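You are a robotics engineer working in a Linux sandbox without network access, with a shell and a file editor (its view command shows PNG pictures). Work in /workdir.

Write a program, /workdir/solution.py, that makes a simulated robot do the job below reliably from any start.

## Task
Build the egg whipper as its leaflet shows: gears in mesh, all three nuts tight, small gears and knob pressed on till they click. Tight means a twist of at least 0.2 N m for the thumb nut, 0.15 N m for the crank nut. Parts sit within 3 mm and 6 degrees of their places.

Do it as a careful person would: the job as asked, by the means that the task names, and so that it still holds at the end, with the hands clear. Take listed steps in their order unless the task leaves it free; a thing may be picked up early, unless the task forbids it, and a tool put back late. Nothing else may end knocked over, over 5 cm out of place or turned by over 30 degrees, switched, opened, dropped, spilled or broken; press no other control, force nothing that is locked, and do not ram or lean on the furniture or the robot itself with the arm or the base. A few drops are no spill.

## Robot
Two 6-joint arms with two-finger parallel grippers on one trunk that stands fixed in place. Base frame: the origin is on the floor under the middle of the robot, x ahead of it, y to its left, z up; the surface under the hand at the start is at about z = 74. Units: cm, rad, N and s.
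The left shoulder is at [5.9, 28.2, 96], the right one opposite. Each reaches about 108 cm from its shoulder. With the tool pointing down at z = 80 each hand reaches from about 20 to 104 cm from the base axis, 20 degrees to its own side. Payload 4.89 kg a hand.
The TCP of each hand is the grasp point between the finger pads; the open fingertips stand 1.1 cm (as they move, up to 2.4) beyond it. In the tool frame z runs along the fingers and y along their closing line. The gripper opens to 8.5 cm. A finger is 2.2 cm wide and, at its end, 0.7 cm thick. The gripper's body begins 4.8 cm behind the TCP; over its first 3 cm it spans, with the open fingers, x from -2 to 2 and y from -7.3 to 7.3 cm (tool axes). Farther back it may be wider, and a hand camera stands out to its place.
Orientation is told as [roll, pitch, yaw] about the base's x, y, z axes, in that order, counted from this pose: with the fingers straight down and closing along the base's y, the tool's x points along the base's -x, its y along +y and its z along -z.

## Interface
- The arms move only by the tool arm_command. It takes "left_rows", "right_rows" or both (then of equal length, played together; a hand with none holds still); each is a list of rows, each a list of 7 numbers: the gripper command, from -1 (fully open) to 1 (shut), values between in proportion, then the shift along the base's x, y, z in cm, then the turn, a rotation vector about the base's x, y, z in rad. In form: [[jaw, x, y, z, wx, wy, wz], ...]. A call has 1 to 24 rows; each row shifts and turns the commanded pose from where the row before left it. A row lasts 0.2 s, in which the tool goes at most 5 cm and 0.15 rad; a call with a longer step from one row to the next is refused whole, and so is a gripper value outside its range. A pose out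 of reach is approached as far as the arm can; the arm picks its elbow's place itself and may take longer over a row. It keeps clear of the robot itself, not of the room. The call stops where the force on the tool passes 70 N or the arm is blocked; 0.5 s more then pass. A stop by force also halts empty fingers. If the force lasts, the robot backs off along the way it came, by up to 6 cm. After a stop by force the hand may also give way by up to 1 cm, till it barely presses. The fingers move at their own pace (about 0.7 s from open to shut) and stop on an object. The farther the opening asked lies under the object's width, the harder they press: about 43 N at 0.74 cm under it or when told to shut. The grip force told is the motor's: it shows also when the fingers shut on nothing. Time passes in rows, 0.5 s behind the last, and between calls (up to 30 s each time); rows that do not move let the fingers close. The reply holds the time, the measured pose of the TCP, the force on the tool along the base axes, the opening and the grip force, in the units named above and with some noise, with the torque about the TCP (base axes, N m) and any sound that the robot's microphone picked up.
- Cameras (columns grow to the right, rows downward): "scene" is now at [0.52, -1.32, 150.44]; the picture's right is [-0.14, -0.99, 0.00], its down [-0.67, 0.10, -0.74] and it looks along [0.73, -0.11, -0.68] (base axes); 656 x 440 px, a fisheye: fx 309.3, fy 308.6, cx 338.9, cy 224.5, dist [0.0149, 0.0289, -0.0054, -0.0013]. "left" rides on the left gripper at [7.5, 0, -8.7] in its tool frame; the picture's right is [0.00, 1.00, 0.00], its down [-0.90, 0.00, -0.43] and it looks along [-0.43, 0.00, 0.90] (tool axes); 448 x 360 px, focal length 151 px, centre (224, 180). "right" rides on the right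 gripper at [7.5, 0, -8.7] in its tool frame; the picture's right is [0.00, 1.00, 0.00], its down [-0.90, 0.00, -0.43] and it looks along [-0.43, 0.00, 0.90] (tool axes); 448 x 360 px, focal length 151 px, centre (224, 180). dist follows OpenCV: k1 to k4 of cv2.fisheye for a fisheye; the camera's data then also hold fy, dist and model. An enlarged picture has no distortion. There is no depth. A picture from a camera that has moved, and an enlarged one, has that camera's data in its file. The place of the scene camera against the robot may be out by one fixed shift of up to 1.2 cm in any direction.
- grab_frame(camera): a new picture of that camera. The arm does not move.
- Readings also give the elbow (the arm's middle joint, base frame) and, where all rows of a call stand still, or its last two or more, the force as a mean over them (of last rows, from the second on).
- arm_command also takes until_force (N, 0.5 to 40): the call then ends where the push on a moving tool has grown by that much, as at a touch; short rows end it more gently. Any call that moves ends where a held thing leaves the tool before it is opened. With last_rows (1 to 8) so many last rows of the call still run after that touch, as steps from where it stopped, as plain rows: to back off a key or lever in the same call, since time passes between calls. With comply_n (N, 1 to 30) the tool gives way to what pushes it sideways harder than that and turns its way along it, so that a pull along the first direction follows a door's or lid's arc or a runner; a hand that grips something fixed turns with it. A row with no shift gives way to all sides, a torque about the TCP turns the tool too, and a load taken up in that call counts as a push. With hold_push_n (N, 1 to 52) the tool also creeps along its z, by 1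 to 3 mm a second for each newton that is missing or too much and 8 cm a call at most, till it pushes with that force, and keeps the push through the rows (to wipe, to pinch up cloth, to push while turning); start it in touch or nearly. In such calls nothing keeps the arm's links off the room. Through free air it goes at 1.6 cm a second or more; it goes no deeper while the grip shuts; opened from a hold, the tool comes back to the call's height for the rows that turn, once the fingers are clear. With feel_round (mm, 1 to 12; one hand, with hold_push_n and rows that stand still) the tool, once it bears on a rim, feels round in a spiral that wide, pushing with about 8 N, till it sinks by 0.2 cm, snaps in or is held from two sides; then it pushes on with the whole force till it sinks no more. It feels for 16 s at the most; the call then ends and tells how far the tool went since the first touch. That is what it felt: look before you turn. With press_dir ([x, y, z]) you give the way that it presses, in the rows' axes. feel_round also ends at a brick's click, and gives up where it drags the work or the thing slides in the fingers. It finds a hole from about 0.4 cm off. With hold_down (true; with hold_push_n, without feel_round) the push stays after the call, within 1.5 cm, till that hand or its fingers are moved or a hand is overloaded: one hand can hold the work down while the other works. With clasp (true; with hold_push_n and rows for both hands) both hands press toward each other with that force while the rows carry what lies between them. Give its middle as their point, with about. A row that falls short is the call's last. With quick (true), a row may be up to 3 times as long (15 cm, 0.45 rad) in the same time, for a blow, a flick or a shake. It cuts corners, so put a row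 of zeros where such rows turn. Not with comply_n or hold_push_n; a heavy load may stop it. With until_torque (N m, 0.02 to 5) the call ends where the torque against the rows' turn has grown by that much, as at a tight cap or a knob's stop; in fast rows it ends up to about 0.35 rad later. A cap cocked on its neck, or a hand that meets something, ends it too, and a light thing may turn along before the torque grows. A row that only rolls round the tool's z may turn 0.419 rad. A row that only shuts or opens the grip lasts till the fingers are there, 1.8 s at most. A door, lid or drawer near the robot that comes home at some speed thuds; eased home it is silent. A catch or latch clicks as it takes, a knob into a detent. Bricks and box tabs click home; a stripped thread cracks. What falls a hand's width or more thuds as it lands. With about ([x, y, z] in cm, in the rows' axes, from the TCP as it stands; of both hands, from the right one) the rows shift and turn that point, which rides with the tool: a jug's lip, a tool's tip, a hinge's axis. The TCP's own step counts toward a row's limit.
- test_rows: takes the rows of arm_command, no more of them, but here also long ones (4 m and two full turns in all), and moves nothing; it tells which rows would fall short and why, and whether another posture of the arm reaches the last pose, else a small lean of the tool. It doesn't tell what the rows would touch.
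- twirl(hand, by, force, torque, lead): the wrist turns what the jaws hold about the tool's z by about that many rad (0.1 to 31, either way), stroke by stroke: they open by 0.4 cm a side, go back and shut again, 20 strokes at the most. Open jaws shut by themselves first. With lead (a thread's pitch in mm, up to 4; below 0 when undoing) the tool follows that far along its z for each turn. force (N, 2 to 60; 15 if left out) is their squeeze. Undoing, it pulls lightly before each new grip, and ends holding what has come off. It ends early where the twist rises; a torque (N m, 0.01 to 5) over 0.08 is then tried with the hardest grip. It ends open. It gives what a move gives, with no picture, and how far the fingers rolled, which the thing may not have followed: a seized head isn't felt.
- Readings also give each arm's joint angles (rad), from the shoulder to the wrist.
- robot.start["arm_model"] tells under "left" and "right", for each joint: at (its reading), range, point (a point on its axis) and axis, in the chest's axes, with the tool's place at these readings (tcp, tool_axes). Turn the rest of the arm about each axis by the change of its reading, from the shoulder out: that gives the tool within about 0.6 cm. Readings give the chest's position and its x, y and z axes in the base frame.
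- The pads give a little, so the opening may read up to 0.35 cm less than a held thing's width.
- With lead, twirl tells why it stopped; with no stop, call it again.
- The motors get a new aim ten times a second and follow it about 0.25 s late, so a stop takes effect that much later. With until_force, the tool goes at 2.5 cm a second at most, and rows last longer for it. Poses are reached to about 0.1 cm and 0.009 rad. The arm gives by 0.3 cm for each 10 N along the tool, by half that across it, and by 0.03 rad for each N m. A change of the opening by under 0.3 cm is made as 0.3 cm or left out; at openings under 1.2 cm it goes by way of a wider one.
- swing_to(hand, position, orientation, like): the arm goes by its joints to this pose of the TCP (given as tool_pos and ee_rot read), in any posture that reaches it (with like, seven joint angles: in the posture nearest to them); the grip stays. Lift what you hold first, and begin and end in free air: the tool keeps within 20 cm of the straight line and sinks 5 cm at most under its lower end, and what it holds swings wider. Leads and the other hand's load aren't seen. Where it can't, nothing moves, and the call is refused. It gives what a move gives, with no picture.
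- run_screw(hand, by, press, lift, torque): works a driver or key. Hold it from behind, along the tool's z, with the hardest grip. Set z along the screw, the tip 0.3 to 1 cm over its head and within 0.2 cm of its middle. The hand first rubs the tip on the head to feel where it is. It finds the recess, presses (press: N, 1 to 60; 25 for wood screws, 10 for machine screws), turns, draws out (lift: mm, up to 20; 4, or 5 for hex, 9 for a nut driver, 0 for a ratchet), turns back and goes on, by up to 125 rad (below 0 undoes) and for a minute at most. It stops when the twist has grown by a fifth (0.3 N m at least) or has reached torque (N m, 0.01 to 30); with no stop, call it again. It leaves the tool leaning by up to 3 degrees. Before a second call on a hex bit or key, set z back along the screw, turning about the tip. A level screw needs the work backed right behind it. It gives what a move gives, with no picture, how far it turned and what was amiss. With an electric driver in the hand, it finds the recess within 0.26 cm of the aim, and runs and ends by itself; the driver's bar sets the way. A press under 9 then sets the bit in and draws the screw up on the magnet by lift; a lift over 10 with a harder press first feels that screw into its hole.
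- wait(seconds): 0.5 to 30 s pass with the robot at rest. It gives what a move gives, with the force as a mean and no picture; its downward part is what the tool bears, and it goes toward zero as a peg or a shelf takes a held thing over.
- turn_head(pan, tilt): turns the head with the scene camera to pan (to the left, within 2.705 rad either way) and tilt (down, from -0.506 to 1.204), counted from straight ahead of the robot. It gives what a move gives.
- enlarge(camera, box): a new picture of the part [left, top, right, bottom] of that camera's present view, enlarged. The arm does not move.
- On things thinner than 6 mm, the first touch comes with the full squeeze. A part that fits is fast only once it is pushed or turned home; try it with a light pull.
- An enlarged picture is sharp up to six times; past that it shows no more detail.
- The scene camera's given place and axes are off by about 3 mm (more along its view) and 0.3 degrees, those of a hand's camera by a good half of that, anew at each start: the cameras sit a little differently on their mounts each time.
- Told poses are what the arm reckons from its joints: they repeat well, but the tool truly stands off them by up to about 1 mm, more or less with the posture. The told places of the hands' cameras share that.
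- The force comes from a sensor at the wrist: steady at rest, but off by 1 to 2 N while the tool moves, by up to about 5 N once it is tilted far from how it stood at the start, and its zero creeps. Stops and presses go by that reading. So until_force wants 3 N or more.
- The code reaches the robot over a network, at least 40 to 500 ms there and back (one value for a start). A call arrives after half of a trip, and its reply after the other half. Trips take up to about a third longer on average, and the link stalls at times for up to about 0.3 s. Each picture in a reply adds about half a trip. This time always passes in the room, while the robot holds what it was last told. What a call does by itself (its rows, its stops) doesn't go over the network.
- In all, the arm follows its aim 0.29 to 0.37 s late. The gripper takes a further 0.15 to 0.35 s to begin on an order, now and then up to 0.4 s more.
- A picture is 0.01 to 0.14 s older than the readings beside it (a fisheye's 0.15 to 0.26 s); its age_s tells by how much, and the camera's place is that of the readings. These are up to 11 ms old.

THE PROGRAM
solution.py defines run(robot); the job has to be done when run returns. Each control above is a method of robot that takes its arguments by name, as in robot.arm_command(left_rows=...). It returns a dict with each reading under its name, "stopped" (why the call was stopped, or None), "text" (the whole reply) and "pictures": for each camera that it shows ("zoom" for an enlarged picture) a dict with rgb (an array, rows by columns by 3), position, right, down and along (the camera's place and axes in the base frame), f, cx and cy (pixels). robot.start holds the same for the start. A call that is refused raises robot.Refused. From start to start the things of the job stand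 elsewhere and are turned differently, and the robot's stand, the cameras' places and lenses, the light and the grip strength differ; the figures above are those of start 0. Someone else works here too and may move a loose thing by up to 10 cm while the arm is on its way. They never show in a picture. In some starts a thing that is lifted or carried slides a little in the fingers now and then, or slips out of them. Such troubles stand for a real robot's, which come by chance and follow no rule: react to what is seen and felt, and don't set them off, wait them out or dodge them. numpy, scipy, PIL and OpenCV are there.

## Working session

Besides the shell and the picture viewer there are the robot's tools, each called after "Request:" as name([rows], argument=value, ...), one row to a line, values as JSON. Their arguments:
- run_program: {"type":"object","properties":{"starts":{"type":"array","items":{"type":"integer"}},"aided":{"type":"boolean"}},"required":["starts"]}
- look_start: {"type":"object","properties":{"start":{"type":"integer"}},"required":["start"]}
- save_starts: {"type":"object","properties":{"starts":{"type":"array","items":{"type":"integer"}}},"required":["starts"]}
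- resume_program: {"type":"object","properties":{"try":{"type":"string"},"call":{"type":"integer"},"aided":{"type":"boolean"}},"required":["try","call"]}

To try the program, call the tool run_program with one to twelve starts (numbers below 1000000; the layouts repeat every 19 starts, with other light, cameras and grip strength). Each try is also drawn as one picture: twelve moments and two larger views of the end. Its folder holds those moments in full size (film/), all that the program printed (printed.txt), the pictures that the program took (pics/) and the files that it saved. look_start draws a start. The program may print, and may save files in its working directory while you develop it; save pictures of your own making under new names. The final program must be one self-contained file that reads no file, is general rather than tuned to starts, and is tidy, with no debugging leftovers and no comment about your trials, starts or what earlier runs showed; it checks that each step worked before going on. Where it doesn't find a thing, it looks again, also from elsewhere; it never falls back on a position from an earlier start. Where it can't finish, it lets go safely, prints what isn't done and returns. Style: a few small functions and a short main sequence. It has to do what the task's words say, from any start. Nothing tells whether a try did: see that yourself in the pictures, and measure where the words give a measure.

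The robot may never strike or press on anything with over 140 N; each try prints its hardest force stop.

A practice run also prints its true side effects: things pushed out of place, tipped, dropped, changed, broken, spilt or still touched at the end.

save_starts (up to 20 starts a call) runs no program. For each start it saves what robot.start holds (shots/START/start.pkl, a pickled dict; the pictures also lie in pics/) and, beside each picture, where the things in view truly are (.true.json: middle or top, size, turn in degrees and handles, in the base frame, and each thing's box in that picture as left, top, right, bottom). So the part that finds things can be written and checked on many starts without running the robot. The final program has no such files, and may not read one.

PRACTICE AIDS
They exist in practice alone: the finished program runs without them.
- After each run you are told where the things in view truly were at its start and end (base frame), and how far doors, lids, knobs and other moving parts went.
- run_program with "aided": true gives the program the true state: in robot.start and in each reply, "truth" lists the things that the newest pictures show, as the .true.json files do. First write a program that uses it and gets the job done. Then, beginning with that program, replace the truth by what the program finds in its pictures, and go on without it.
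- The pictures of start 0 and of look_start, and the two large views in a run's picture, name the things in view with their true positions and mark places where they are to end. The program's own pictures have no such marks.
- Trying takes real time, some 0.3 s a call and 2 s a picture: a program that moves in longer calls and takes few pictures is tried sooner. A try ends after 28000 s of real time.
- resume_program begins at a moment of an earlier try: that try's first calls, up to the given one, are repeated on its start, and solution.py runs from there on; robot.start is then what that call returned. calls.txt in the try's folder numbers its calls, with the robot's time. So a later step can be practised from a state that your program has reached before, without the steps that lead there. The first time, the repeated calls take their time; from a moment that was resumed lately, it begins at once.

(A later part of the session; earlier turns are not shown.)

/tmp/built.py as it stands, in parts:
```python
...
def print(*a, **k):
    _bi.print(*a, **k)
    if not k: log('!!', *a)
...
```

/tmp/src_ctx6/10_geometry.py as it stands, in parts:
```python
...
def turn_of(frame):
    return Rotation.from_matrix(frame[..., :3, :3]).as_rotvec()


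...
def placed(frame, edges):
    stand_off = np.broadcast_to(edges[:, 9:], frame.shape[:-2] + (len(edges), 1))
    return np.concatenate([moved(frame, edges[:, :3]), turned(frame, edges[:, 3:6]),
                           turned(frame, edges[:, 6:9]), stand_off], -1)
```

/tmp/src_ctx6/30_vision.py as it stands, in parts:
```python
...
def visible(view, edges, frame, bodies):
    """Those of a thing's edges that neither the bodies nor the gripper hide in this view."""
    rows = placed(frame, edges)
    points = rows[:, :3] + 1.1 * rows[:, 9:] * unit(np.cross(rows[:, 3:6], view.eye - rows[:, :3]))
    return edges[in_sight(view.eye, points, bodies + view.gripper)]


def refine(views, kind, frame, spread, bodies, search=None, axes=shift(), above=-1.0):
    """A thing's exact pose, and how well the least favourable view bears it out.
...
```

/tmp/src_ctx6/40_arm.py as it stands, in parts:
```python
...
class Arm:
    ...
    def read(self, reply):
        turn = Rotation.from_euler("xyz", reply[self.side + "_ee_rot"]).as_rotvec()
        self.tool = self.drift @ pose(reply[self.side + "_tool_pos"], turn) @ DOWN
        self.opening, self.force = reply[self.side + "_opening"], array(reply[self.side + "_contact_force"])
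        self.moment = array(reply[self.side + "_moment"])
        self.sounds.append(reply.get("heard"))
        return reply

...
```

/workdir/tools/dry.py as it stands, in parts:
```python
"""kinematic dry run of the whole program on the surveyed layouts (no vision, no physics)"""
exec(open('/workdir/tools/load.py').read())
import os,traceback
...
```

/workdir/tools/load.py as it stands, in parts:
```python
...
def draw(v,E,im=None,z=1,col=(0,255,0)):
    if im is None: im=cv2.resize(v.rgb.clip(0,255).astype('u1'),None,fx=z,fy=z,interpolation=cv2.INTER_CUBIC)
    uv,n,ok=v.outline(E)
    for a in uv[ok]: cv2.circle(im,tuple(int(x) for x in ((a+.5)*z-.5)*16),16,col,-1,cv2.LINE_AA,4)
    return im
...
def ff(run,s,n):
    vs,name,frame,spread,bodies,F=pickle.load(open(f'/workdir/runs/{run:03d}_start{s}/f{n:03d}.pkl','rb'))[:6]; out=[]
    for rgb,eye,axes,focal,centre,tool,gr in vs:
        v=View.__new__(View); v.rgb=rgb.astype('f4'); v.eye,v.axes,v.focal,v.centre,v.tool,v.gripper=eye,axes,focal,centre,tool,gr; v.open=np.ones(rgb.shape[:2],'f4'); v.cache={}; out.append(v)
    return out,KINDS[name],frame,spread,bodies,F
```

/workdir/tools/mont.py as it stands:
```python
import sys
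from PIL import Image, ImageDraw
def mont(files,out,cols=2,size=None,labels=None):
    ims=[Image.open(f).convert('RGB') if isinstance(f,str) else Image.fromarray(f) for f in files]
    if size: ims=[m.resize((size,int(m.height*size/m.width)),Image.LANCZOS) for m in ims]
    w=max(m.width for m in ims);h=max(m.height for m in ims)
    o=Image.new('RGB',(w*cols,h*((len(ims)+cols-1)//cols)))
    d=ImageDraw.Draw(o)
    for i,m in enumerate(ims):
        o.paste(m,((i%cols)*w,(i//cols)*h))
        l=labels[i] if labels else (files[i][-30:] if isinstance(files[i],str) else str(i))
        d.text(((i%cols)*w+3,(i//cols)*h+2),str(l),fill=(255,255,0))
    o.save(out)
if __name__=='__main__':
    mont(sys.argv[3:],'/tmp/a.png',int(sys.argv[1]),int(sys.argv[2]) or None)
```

View /tmp/vv.png

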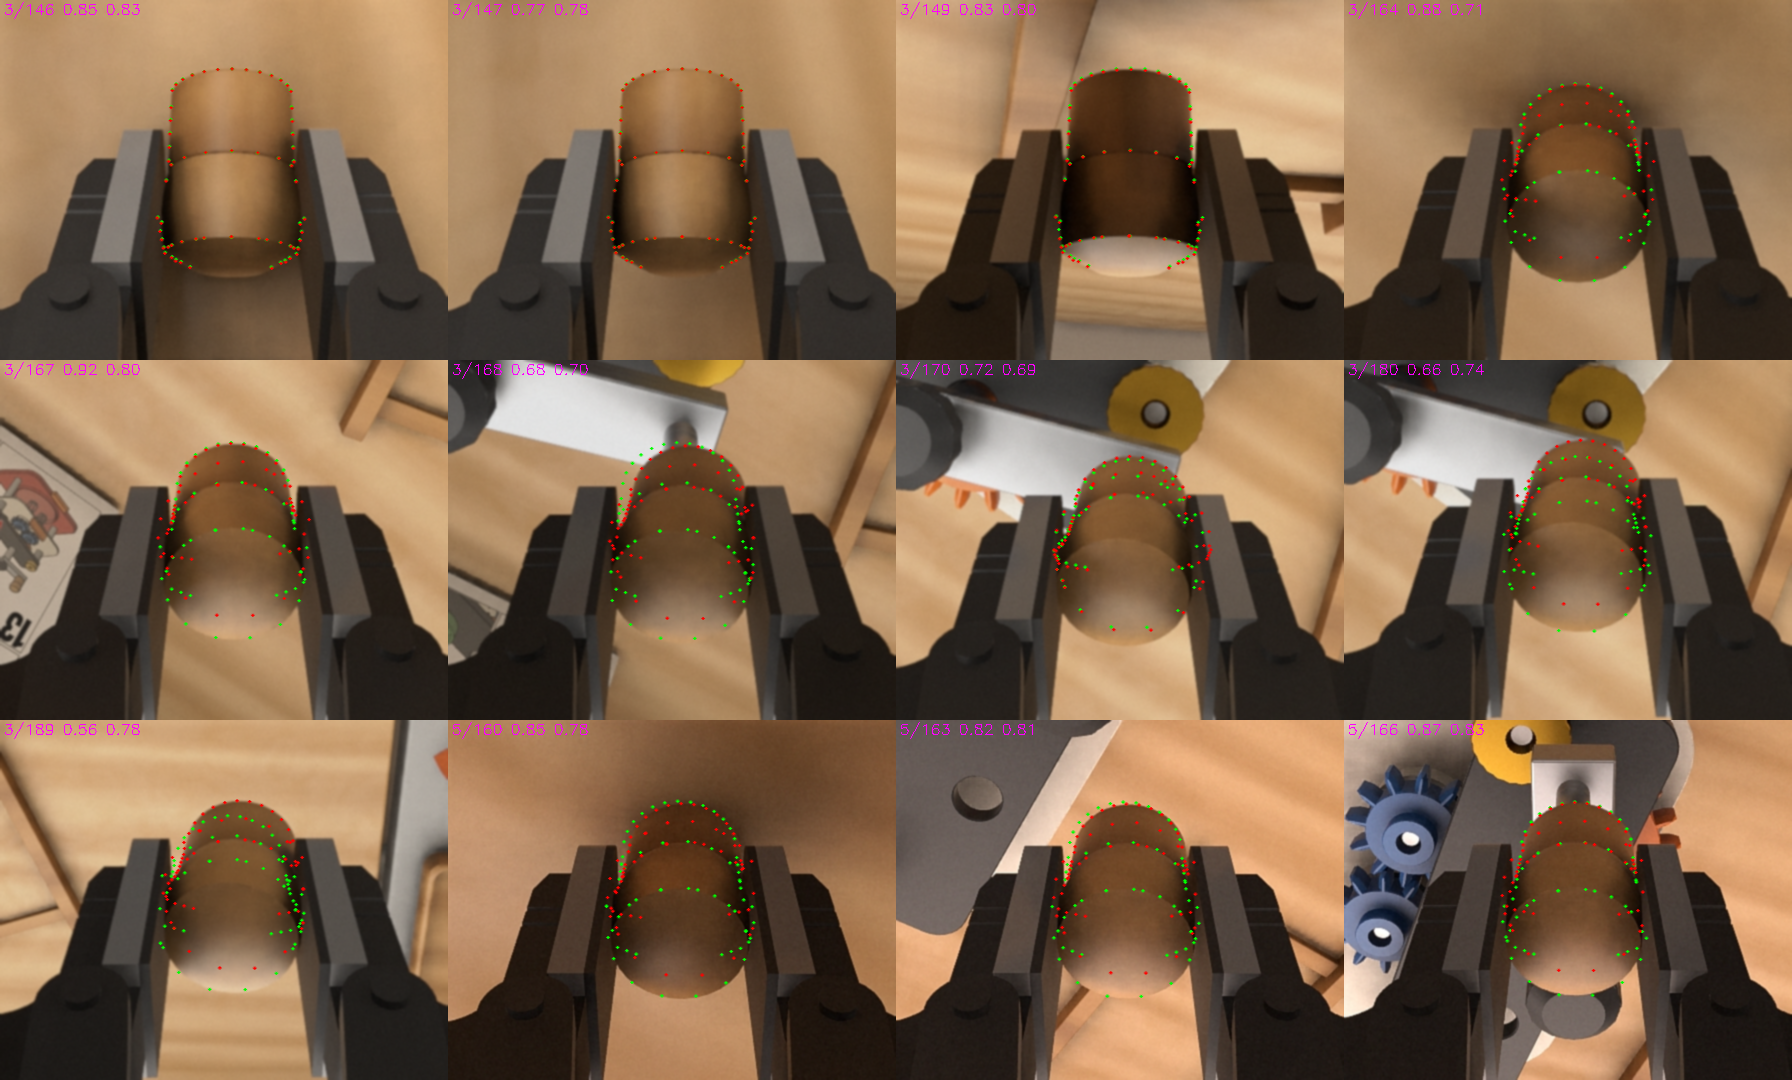

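```bash
cd /workdir && cat > /tmp/k.py <<'E'
exec(open('/workdir/tools/load.py').read())
ims=[]
vs,k,fr,sp,b,F=ff(20,3,167); hold=inv(vs[-1].tool)@F
for s,n in [(3,164),(3,167),(3,168),(3,170),(3,172),(3,178),(3,180),(3,189)]:
    vs,k,fr,sp,b,F=ff(20,s,n); v=vs[-1]; fr=v.tool@hold
    G,sup=refine(vs,k,fr,(0.02,0.02,0.02,0.005,0.01,0.005),b,(0.15,0.1,0.15,0,0,0),v.tool)
    H,sup2=refine(vs,k,fr,(0.3, 0.4, 0.4, 0.2, 0.05, 0.01),b,axes=v.tool)
    print(s,n,'%.2f'%sup,(G-fr)[:3,3]@v.tool[:3,:3],'wide %.2f'%sup2,(H-fr)[:3,3]@v.tool[:3,:3],turn_of(H@inv(fr))@v.tool[:3,:3], v.gripper[0][0][0][1])
    im=draw(v,placed(H,visible(v,k.edges,H,b+[(k.blocks,H)])),col=(255,0,0))
    cv2.putText(im,'%d/%d %.2f %.2f'%(s,n,sup,sup2),(3,14),0,.5,(255,0,255),1); ims.append(cv2.resize(im,(448,360)))
while len(ims)%4: ims.append(0*ims[0])
cv2.imwrite('/tmp/vv.png',np.vstack([np.hstack(ims[i:i+4]) for i in range(0,len(ims),4)])[...,::-1])
E
OMP_NUM_THREADS=1 python3 /tmp/k.py; sed -n 317,336p runs/020_start3/log.txt | cut -c1-220
```

```text
3 164 0.88 [-0.002 -0.001  0.   ] wide 0.85 [-0.041 -0.003  0.017] [ 0.   -0.01  0.  ] -1.66
3 167 0.93 [-0.003  0.    -0.001] wide 0.87 [-0.056  0.002  0.016] [-0.001 -0.013  0.   ] -1.66
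3 168 0.52 [ 0.001 -0.002  0.001] wide 0.84 [-0.076  0.169 -0.048] [-0.074 -0.013  0.   ] -1.66
3 170 0.47 [ 0.001 -0.003  0.001] wide 0.85 [-0.081  0.168 -0.033] [-0.074 -0.01   0.   ] -1.66
3 172 0.50 [ 0.001 -0.003  0.001] wide 0.84 [-0.075  0.167 -0.045] [-0.072 -0.011  0.   ] -1.66
3 178 0.55 [ 0.002 -0.002  0.001] wide 0.89 [-0.091  0.175 -0.05 ] [-0.077 -0.016  0.   ] -1.66
3 180 0.50 [ 0.001 -0.001  0.001] wide 0.89 [-0.095  0.175 -0.048] [-0.077 -0.017  0.   ] -1.66
3 189 0.48 [ 0.001 -0.002  0.   ] wide 0.82 [-0.101  0.179 -0.085] [-0.081 -0.024  0.   ] -1.66
  v164 fit knob n=1 sup=0.87 at [77.963 37.561 74.08 ] d=[-0.006  0.021 -0.01 ] tilt=[ 0.001 -0.003] dyaw=0.000
  held open=2.48
  v165 fit bridge n=1 sup=0.96 at [59.21   4.941 86.437] d=[ 0.028 -0.012  0.   ] tilt=[0. 0.] dyaw=0.001
  v166 fit crank n=1 sup=0.97 at [62.896  8.092 90.777] d=[-0.066 -0.077  0.001] tilt=[ 0. -0.] dyaw=-0.019
  v167 fit knob n=1 sup=0.90 at [67.562 18.46  96.27 ] d=[-0.002  0.001 -0.002] tilt=[-0.005  0.   ] dyaw=-0.000
  v168 fit knob n=1 sup=0.58 at [61.281 13.406 94.222] d=[ 0. -0.  0.] tilt=[ 0.003 -0.008] dyaw=-0.000
  v169 fit knob n=1 sup=0.69 at [61.296 13.554 94.642] d=[-0.091  0.118 -0.42 ] tilt=[-0.224 -0.177] dyaw=0.010
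  v170 fit knob n=1 sup=0.64 at [61.305 13.349 94.301] d=[ 0.001 -0.     0.001] tilt=[-0.003  0.01 ] dyaw=0.000
  v171 fit knob n=1 sup=0.73 at [61.239 13.238 94.94 ] d=[ 0.295 -0.083 -0.575] tilt=[0.018 0.03 ] dyaw=-0.004
  v172 fit knob n=1 sup=0.70 at [61.281 13.424 94.174] d=[-0.     0.001  0.   ] tilt=[-0.001  0.003] dyaw=0.000
  v173 fit knob n=1 sup=0.76 at [61.653 13.604 93.494] d=[-0.574 -0.027  0.551] tilt=[-0.013  0.006] dyaw=-0.006
  v174 fit knob n=1 sup=0.72 at [61.198 13.413 94.188] d=[ 0.001 -0.     0.001] tilt=[-0.004  0.006] dyaw=0.000
  v175 fit knob n=1 sup=0.58 at [60.76  13.293 93.457] d=[0.224 0.143 0.818] tilt=[-0.044 -0.025] dyaw=0.004
  lined [-0.065  0.017] [-5.729 -4.448 -3.499]
  #445 r1534 arm_c {'until_force': 6.0} z=96.82 F=[ 0.7 -0.1  0.3] M=[ 0.05  0.11 -0.03] open=2.48 stopped in row 5 (left hand): FORCE 
  #446 r1579 arm_c {'hold_push_n': 8, 'feel_round': 3, 'press_dir': [0, 0, -1]} z=96.55 F=[0.4 2.3 5.2] M=[ 0.08  0.17 -0.02] open=2.48  [('the left tool went since the first touch', [-0.17, 0.05, -0.22])]
  #447 r1632 arm_c {'hold_push_n': 8, 'feel_round': 3, 'press_dir': [0, 0, -1]} z=96.43 F=[0.6 0.2 5.3] M=[ 0.03  0.2  -0.03] open=2.48  [('the left tool went since the first touch', [-0.11, 0.04, -0.11])]
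  left [-0.276  0.163  2.247] False
  v176 fit bridge n=1 sup=0.94 at [59.191  5.012 86.436] d=[-0.02   0.071 -0.001] tilt=[0. 0.] dyaw=-0.001
  v177 fit crank n=1 sup=0.95 at [62.901  8.133 90.778] d=[ 0.021 -0.024  0.002] tilt=[ 0. -0.] dyaw=-0.002
```

View /tmp/vv.png

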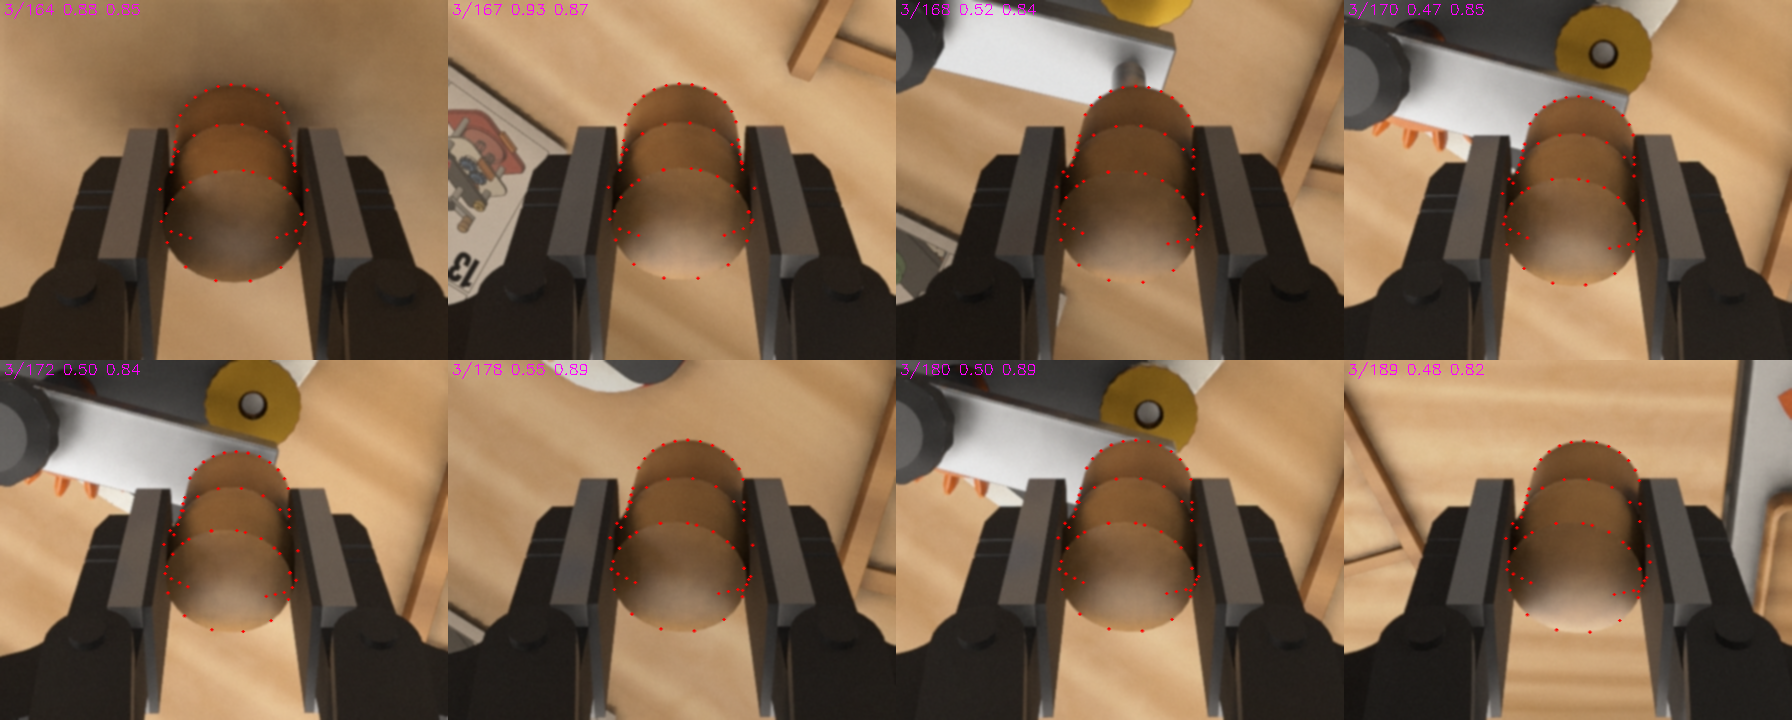

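```bash
cd /workdir && sed -n 295,300p runs/020_start3/log.txt | cut -c1-220; sed -n 310,314p runs/020_start3/log.txt | cut -c1-220; grep -B3 -A2 "set down" runs/020_start[256]/log.txt | cut -c11-220 | head -60; grep -n "^#38[0-9]\|^#39[0-9]" -A9 runs/020_start3/full.txt | grep "^[0-9]*.#\|left_tool_pos\|left_contact\|left_opening\|heard" | cut -c1-120 | sed -n 1,60p
```

```text
  v149 fit knob n=1 sup=0.79 at [58.521 26.97  75.968] d=[ 0.004 -0.     0.004] tilt=[-0.005 -0.006] dyaw=0.000
  v150 fit knob n=1 sup=0.77 at [58.55  26.994 76.   ] d=[-0.045  0.006  0.002] tilt=[-0.021 -0.025] dyaw=-0.005
  #394 r1477 arm_c {'until_force': 5.0} z=78.85 F=[ 0.8 -0.2  0.8] M=[0.07 0.01 0.01] open=2.56 stopped in row 4 (left hand): FORCE 
  set down at [58.49  26.991 75.361] axis [0.004 0.003 1.   ]
  v151 fit knob n=1 sup=0.40 at [58.629 27.249 75.365] d=[0.138 0.257 0.003] tilt=[0.004 0.003] dyaw=0.000
  v152 fit knob n=1 sup=0.87 at [59.087 26.537 75.178] d=[ 0.045 -0.006  0.028] tilt=[-0.315  0.947] dyaw=0.005
  v160 fit knob n=1 sup=0.71 at [77.973 37.444 76.018] d=[0.003 0.002 0.004] tilt=[-0.001 -0.002] dyaw=0.000
  v161 fit knob n=1 sup=0.53 at [77.96  37.487 74.974] d=[0.621 0.044 0.846] tilt=[-0.068 -0.141] dyaw=-0.006
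  #420 r1510 arm_c {'until_force': 5.0} z=77.37 F=[-0.4  0.4  1.4] M=[-0.01 -0.04 -0.06] open=2.56 stopped in row 11 (left hand): FORCE 
  set down at [77.988 37.556 73.998] axis [-0.    -0.002  1.   ]
  v162 fit knob n=1 sup=1.00 at [78.005 37.552 74.033] d=[ 0.017 -0.004  0.035] tilt=[-0.    -0.002] dyaw=-0.000
tart2/log.txt-  v148 fit knob n=1 sup=0.93 at [85.227  3.131 78.034] d=[-0.002 -0.    -0.002] tilt=[0.85  0.524] dyaw=0.000
tart2/log.txt-  v149 fit knob n=1 sup=0.89 at [75.578 34.14  77.105] d=[-0.002  0.    -0.001] tilt=[-0.592  0.804] dyaw=0.000
tart2/log.txt-  #408 r1558 arm_c {'until_force': 5.0} z=76.71 F=[-0.3  0.3  0.2] M=[-0.03 -0.06  0.02] open=2.52 stopped in row 11 (left hand): FORCE 
tart2/log.txt:  set down at [75.466 34.114 75.071] axis [-0.591  0.805  0.054]
tart2/log.txt-  v150 fit knob n=1 sup=0.87 at [75.667 34.18  75.094] d=[0.201 0.066 0.023] tilt=[-0.59   0.806] dyaw=-0.002
tart2/log.txt-  v151 fit knob n=1 sup=0.62 at [73.833 36.458 75.063] d=[ 0.378 -0.391 -0.007] tilt=[ 0.603 -0.796] dyaw=0.014

tart2/log.txt-  v155 fit knob n=1 sup=0.92 at [75.712 34.19  78.128] d=[ 0.001 -0.002 -0.002] tilt=[-0.593  0.803] dyaw=0.000
tart2/log.txt-  v156 fit knob n=1 sup=0.92 at [45.008 21.482 76.072] d=[0.003 0.001 0.002] tilt=[-0.001  0.004] dyaw=0.000
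tart2/log.txt-  #432 r1593 arm_c {'until_force': 5.0} z=77.31 F=[2.2 0.8 3.6] M=[-0.35  0.03  0.2 ] open=2.52 stopped in row 10 (left hand): FORCE 
tart2/log.txt:  set down at [44.997 21.519 73.98 ] axis [ 0.    -0.003  1.   ]
tart2/log.txt-  v157 fit knob n=1 sup=1.00 at [44.98  21.551 74.028] d=[-0.017  0.031  0.049] tilt=[ 0.    -0.003] dyaw=-0.000
tart2/log.txt-  pick left knob [44.98  21.551 74.028] tilt 0

tart5/log.txt-  v116 fit thumb nut n=1 sup=0.96 at [95.903 13.685 76.982] d=[ 0.001 -0.     0.002] tilt=[ 0.004 -0.001] dyaw=-0.000
tart5/log.txt-  v117 fit thumb nut n=1 sup=0.99 at [77.582 -7.444 75.986] d=[-0.001  0.002  0.001] tilt=[ 0.002 -0.004] dyaw=0.000
tart5/log.txt-  #300 r707 arm_c {'until_force': 5.0} z=76.95 F=[1.1 0.  1.1] M=[-0.05  0.18 -0.01] open=2.68 stopped in row 11 (left hand): FORCE 
tart5/log.txt:  set down at [77.513 -7.426 74.006] axis [ 0.002 -0.004  1.   ]
tart5/log.txt-  v118 fit thumb nut n=1 sup=1.00 at [77.308 -7.363 73.992] d=[-0.205  0.063 -0.014] tilt=[ 0.001 -0.004] dyaw=-0.000
tart5/log.txt-  pick right thumb nut [77.308 -7.363 73.992] tilt 0

tart5/log.txt-  v156 fit knob n=1 sup=0.87 at [63.695 30.508 78.104] d=[-0.001  0.    -0.   ] tilt=[-0.564 -0.822] dyaw=-0.000
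tart5/log.txt-  v157 fit knob n=1 sup=0.86 at [49.08  33.213 76.034] d=[ 0.001  0.    -0.   ] tilt=[ 0.001 -0.007] dyaw=0.000
tart5/log.txt-  #424 r1457 arm_c {'until_force': 5.0} z=77.13 F=[ 0.  -1.4 -0.3] M=[-0.02  0.16 -0.14] open=2.56 stopped in row 10 (left hand): FORCE 
tart5/log.txt:  set down at [49.02  32.995 74.024] axis [0.001 0.002 1.   ]
tart5/log.txt-  v158 fit knob n=1 sup=1.00 at [49.037 32.966 74.048] d=[ 0.018 -0.029  0.024] tilt=[0.001 0.002] dyaw=-0.000
tart5/log.txt-  pick left knob [49.037 32.966 74.048] tilt 0

tart6/log.txt-  v060 fit small gear n=1 sup=0.79 at [ 61.975 -30.475  76.072] d=[-0.002 -0.001 -0.001] tilt=[ 0.004 -0.   ] dyaw=-0.000
tart6/log.txt-  v061 fit small gear n=1 sup=0.49 at [ 61.843 -30.481  76.695] d=[ 0.042  0.012 -0.636] tilt=[-0.3    0.008] dyaw=-0.067
tart6/log.txt-  #170 r295 arm_c {'until_force': 5.0} z=77.90 F=[0.4 0.  1. ] M=[-0.01  0.02  0.01] open=1.72 stopped in row 10 (right hand): FORCE 
tart6/log.txt:  set down at [ 62.042 -30.434  74.072] axis [-0.003 -0.     1.   ]
tart6/log.txt-  v062 fit small gear n=1 sup=1.00 at [ 61.887 -30.449  74.099] d=[-0.154 -0.014  0.027] tilt=[-0.003 -0.   ] dyaw=-0.023
tart6/log.txt-  pick right small gear [ 61.887 -30.449  74.099] tilt 0

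tart6/log.txt-  v160 fit knob n=1 sup=0.91 at [93.345 24.41  78.257] d=[-0.002 -0.001  0.001] tilt=[0.867 0.496] dyaw=0.000
tart6/log.txt-  v161 fit knob n=1 sup=0.94 at [53.859 35.474 77.167] d=[-0.002 -0.001  0.002] tilt=[-0.774  0.63 ] dyaw=0.000
tart6/log.txt-  #434 r1505 arm_c {'until_force': 5.0} z=76.84 F=[0.5 0.  0.8] M=[0.01 0.04 0.03] open=2.57 stopped in row 10 (left hand): FORCE 
tart6/log.txt:  set down at [53.822 35.461 75.274] axis [-0.773  0.632  0.054]
tart6/log.txt-  v162 fit knob n=1 sup=0.84 at [53.554 35.232 75.253] d=[-0.268 -0.229 -0.021] tilt=[-0.789  0.612] dyaw=0.025
tart6/log.txt-  v163 fit knob n=1 sup=0.56 at [51.146 37.022 75.28 ] d=[-0.046 -0.586  0.006] tilt=[ 0.811 -0.583] dyaw=0.062

tart6/log.txt-  v167 fit knob n=1 sup=0.84 at [53.49  35.286 78.337] d=[-0.     0.001  0.001] tilt=[-0.79   0.611] dyaw=0.000
tart6/log.txt-  v168 fit knob n=1 sup=0.88 at [47.366  2.963 77.18 ] d=[-0.001  0.001  0.001] tilt=[-0.813  0.58 ] dyaw=0.000
tart6/log.txt-  #458 r1530 arm_c {'until_force': 5.0} z=76.80 F=[ 0.  -0.1  1.3] M=[-0.03  0.    0.03] open=2.50 stopped in row 10 (left hand): FORCE 
tart6/log.txt:  set down at [47.344  3.096 75.288] axis [-0.808  0.587  0.058]
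tart6/log.txt-  v169 fit knob n=1 sup=0.82 at [47.394  3.048 75.242] d=[ 0.05  -0.048 -0.046] tilt=[-0.806  0.589] dyaw=-0.003
tart6/log.txt-  v170 fit knob n=1 sup=0.50 at [45.05   4.863 75.286] d=[ 0.452 -0.229 -0.002] tilt=[ 0.798 -0.6  ] dyaw=-0.017

tart6/log.txt-  v174 fit knob n=1 sup=0.92 at [47.341  3.026 78.155] d=[0.008 0.003 0.002] tilt=[-0.806  0.591] dyaw=-0.001
tart6/log.txt-  v175 fit knob n=1 sup=0.92 at [ 44.174 -13.12   76.002] d=[0.003 0.002 0.   ] tilt=[0.001 0.007] dyaw=0.000
tart6/log.txt-  #482 r1560 arm_c {'until_force': 5.0} z=77.27 F=[ 1.1 -1.1  0.8] M=[ 0.07  0.08 -0.01] open=2.50 stopped in row 11 (left hand): FORCE 
tart6/log.txt:  set down at [ 43.948 -12.974  73.993] axis [ 0.    -0.004  1.   ]
tart6/log.txt-  v176 fit knob n=1 sup=1.00 at [ 43.952 -12.704  74.03 ] d=[0.004 0.269 0.037] tilt=[ 0.    -0.004] dyaw=-0.000
tart6/log.txt-  pick right knob [ 43.952 -12.704  74.03 ] tilt 0
4726:#380 enlarge 3.65 times; it has an f, cx and cy of its own
4727:#381 enlarge 3.63 times; it has an f, cx and cy of its own
4728:#382 enlarge 3.63 times; it has an f, cx and cy of its own
4729:#383 arm_command time: 1061.3
4730-left_tool_pos: [84.82, 41.88, 80.34]
4732-left_contact_force: [2.6, -1.0, -0.7]
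4734-left_opening: 4.03
4750:#384 enlarge 5.97 times; it has an f, cx and cy of its own
4751:#385 arm_command time: 1062.5
4752-left_tool_pos: [84.87, 42.06, 79.5]
4754-left_contact_force: [2.9, -0.9, -0.5]
4756-left_opening: 4.03
4772:#386 arm_command time: 1064.7
4773-left_tool_pos: [84.88, 42.08, 76.83]
4775-left_contact_force: [3.1, -0.2, -0.3]
4777-left_opening: 4.03
4793:#387 arm_command time: 1066.2
4794-left_tool_pos: [84.87, 42.08, 76.82]
4796-left_contact_force: [3.1, -0.5, -0.7]
4799-left_opening: 2.56
4816:#388 enlarge 4.80 times; it has an f, cx and cy of its own
4817:#389 arm_command time: 1068.2
4818-left_tool_pos: [84.86, 42.09, 79.78]
4820-left_contact_force: [2.8, -0.9, -1.5]
4822-left_opening: 2.56
4838:#390 enlarge 4.80 times; it has an f, cx and cy of its own
4839:#391 arm_command time: 1073.5
4840-left_tool_pos: [57.31, 26.3, 79.44]
4842-left_contact_force: [0.2, -0.1, 0.1]
4844-left_opening: 2.56
4860:#392 enlarge 4.80 times; it has an f, cx and cy of its own
4861:#393 arm_command time: 1074.8
4862-left_tool_pos: [57.33, 26.33, 79.0]
4864-left_contact_force: [0.0, -0.5, -0.6]
4866-left_opening: 2.56
4882:#394 arm_command time: 1076.1
4883-left_tool_pos: [57.31, 26.35, 78.85]
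4885-left_contact_force: [0.8, -0.2, 0.8]
4887-left_opening: 2.56
4904:#395 arm_command time: 1077.7
4905-left_tool_pos: [57.31, 26.35, 78.85]
4907-left_contact_force: [0.4, -0.2, 0.0]
4910-left_opening: 3.59
4927:#396 arm_command time: 1078.9
4928-left_tool_pos: [57.3, 26.33, 81.78]
4930-left_contact_force: [0.4, -0.5, -1.1]
4932-left_opening: 3.59
4948:#397 arm_command time: 1081.4
4949-left_tool_pos: [64.98, 30.85, 87.09]
4951-left_contact_force: [0.3, 0.2, -0.6]
4953-left_opening: 3.99
4969:#398 enlarge 6.00 times; it has an f, cx and cy of its own
4970:#399 enlarge 3.15 times; it has an f, cx and cy of its own
4971-#400 enlarge 6.00 times; it has an f, cx and cy of its own
4972-#401 arm_command time: 1085.2
4973-left_tool_pos: [38.03, 53.07, 111.92]
4975-left_contact_force: [0.6, -0.3, -0.3]
4977-left_opening: 3.99
```

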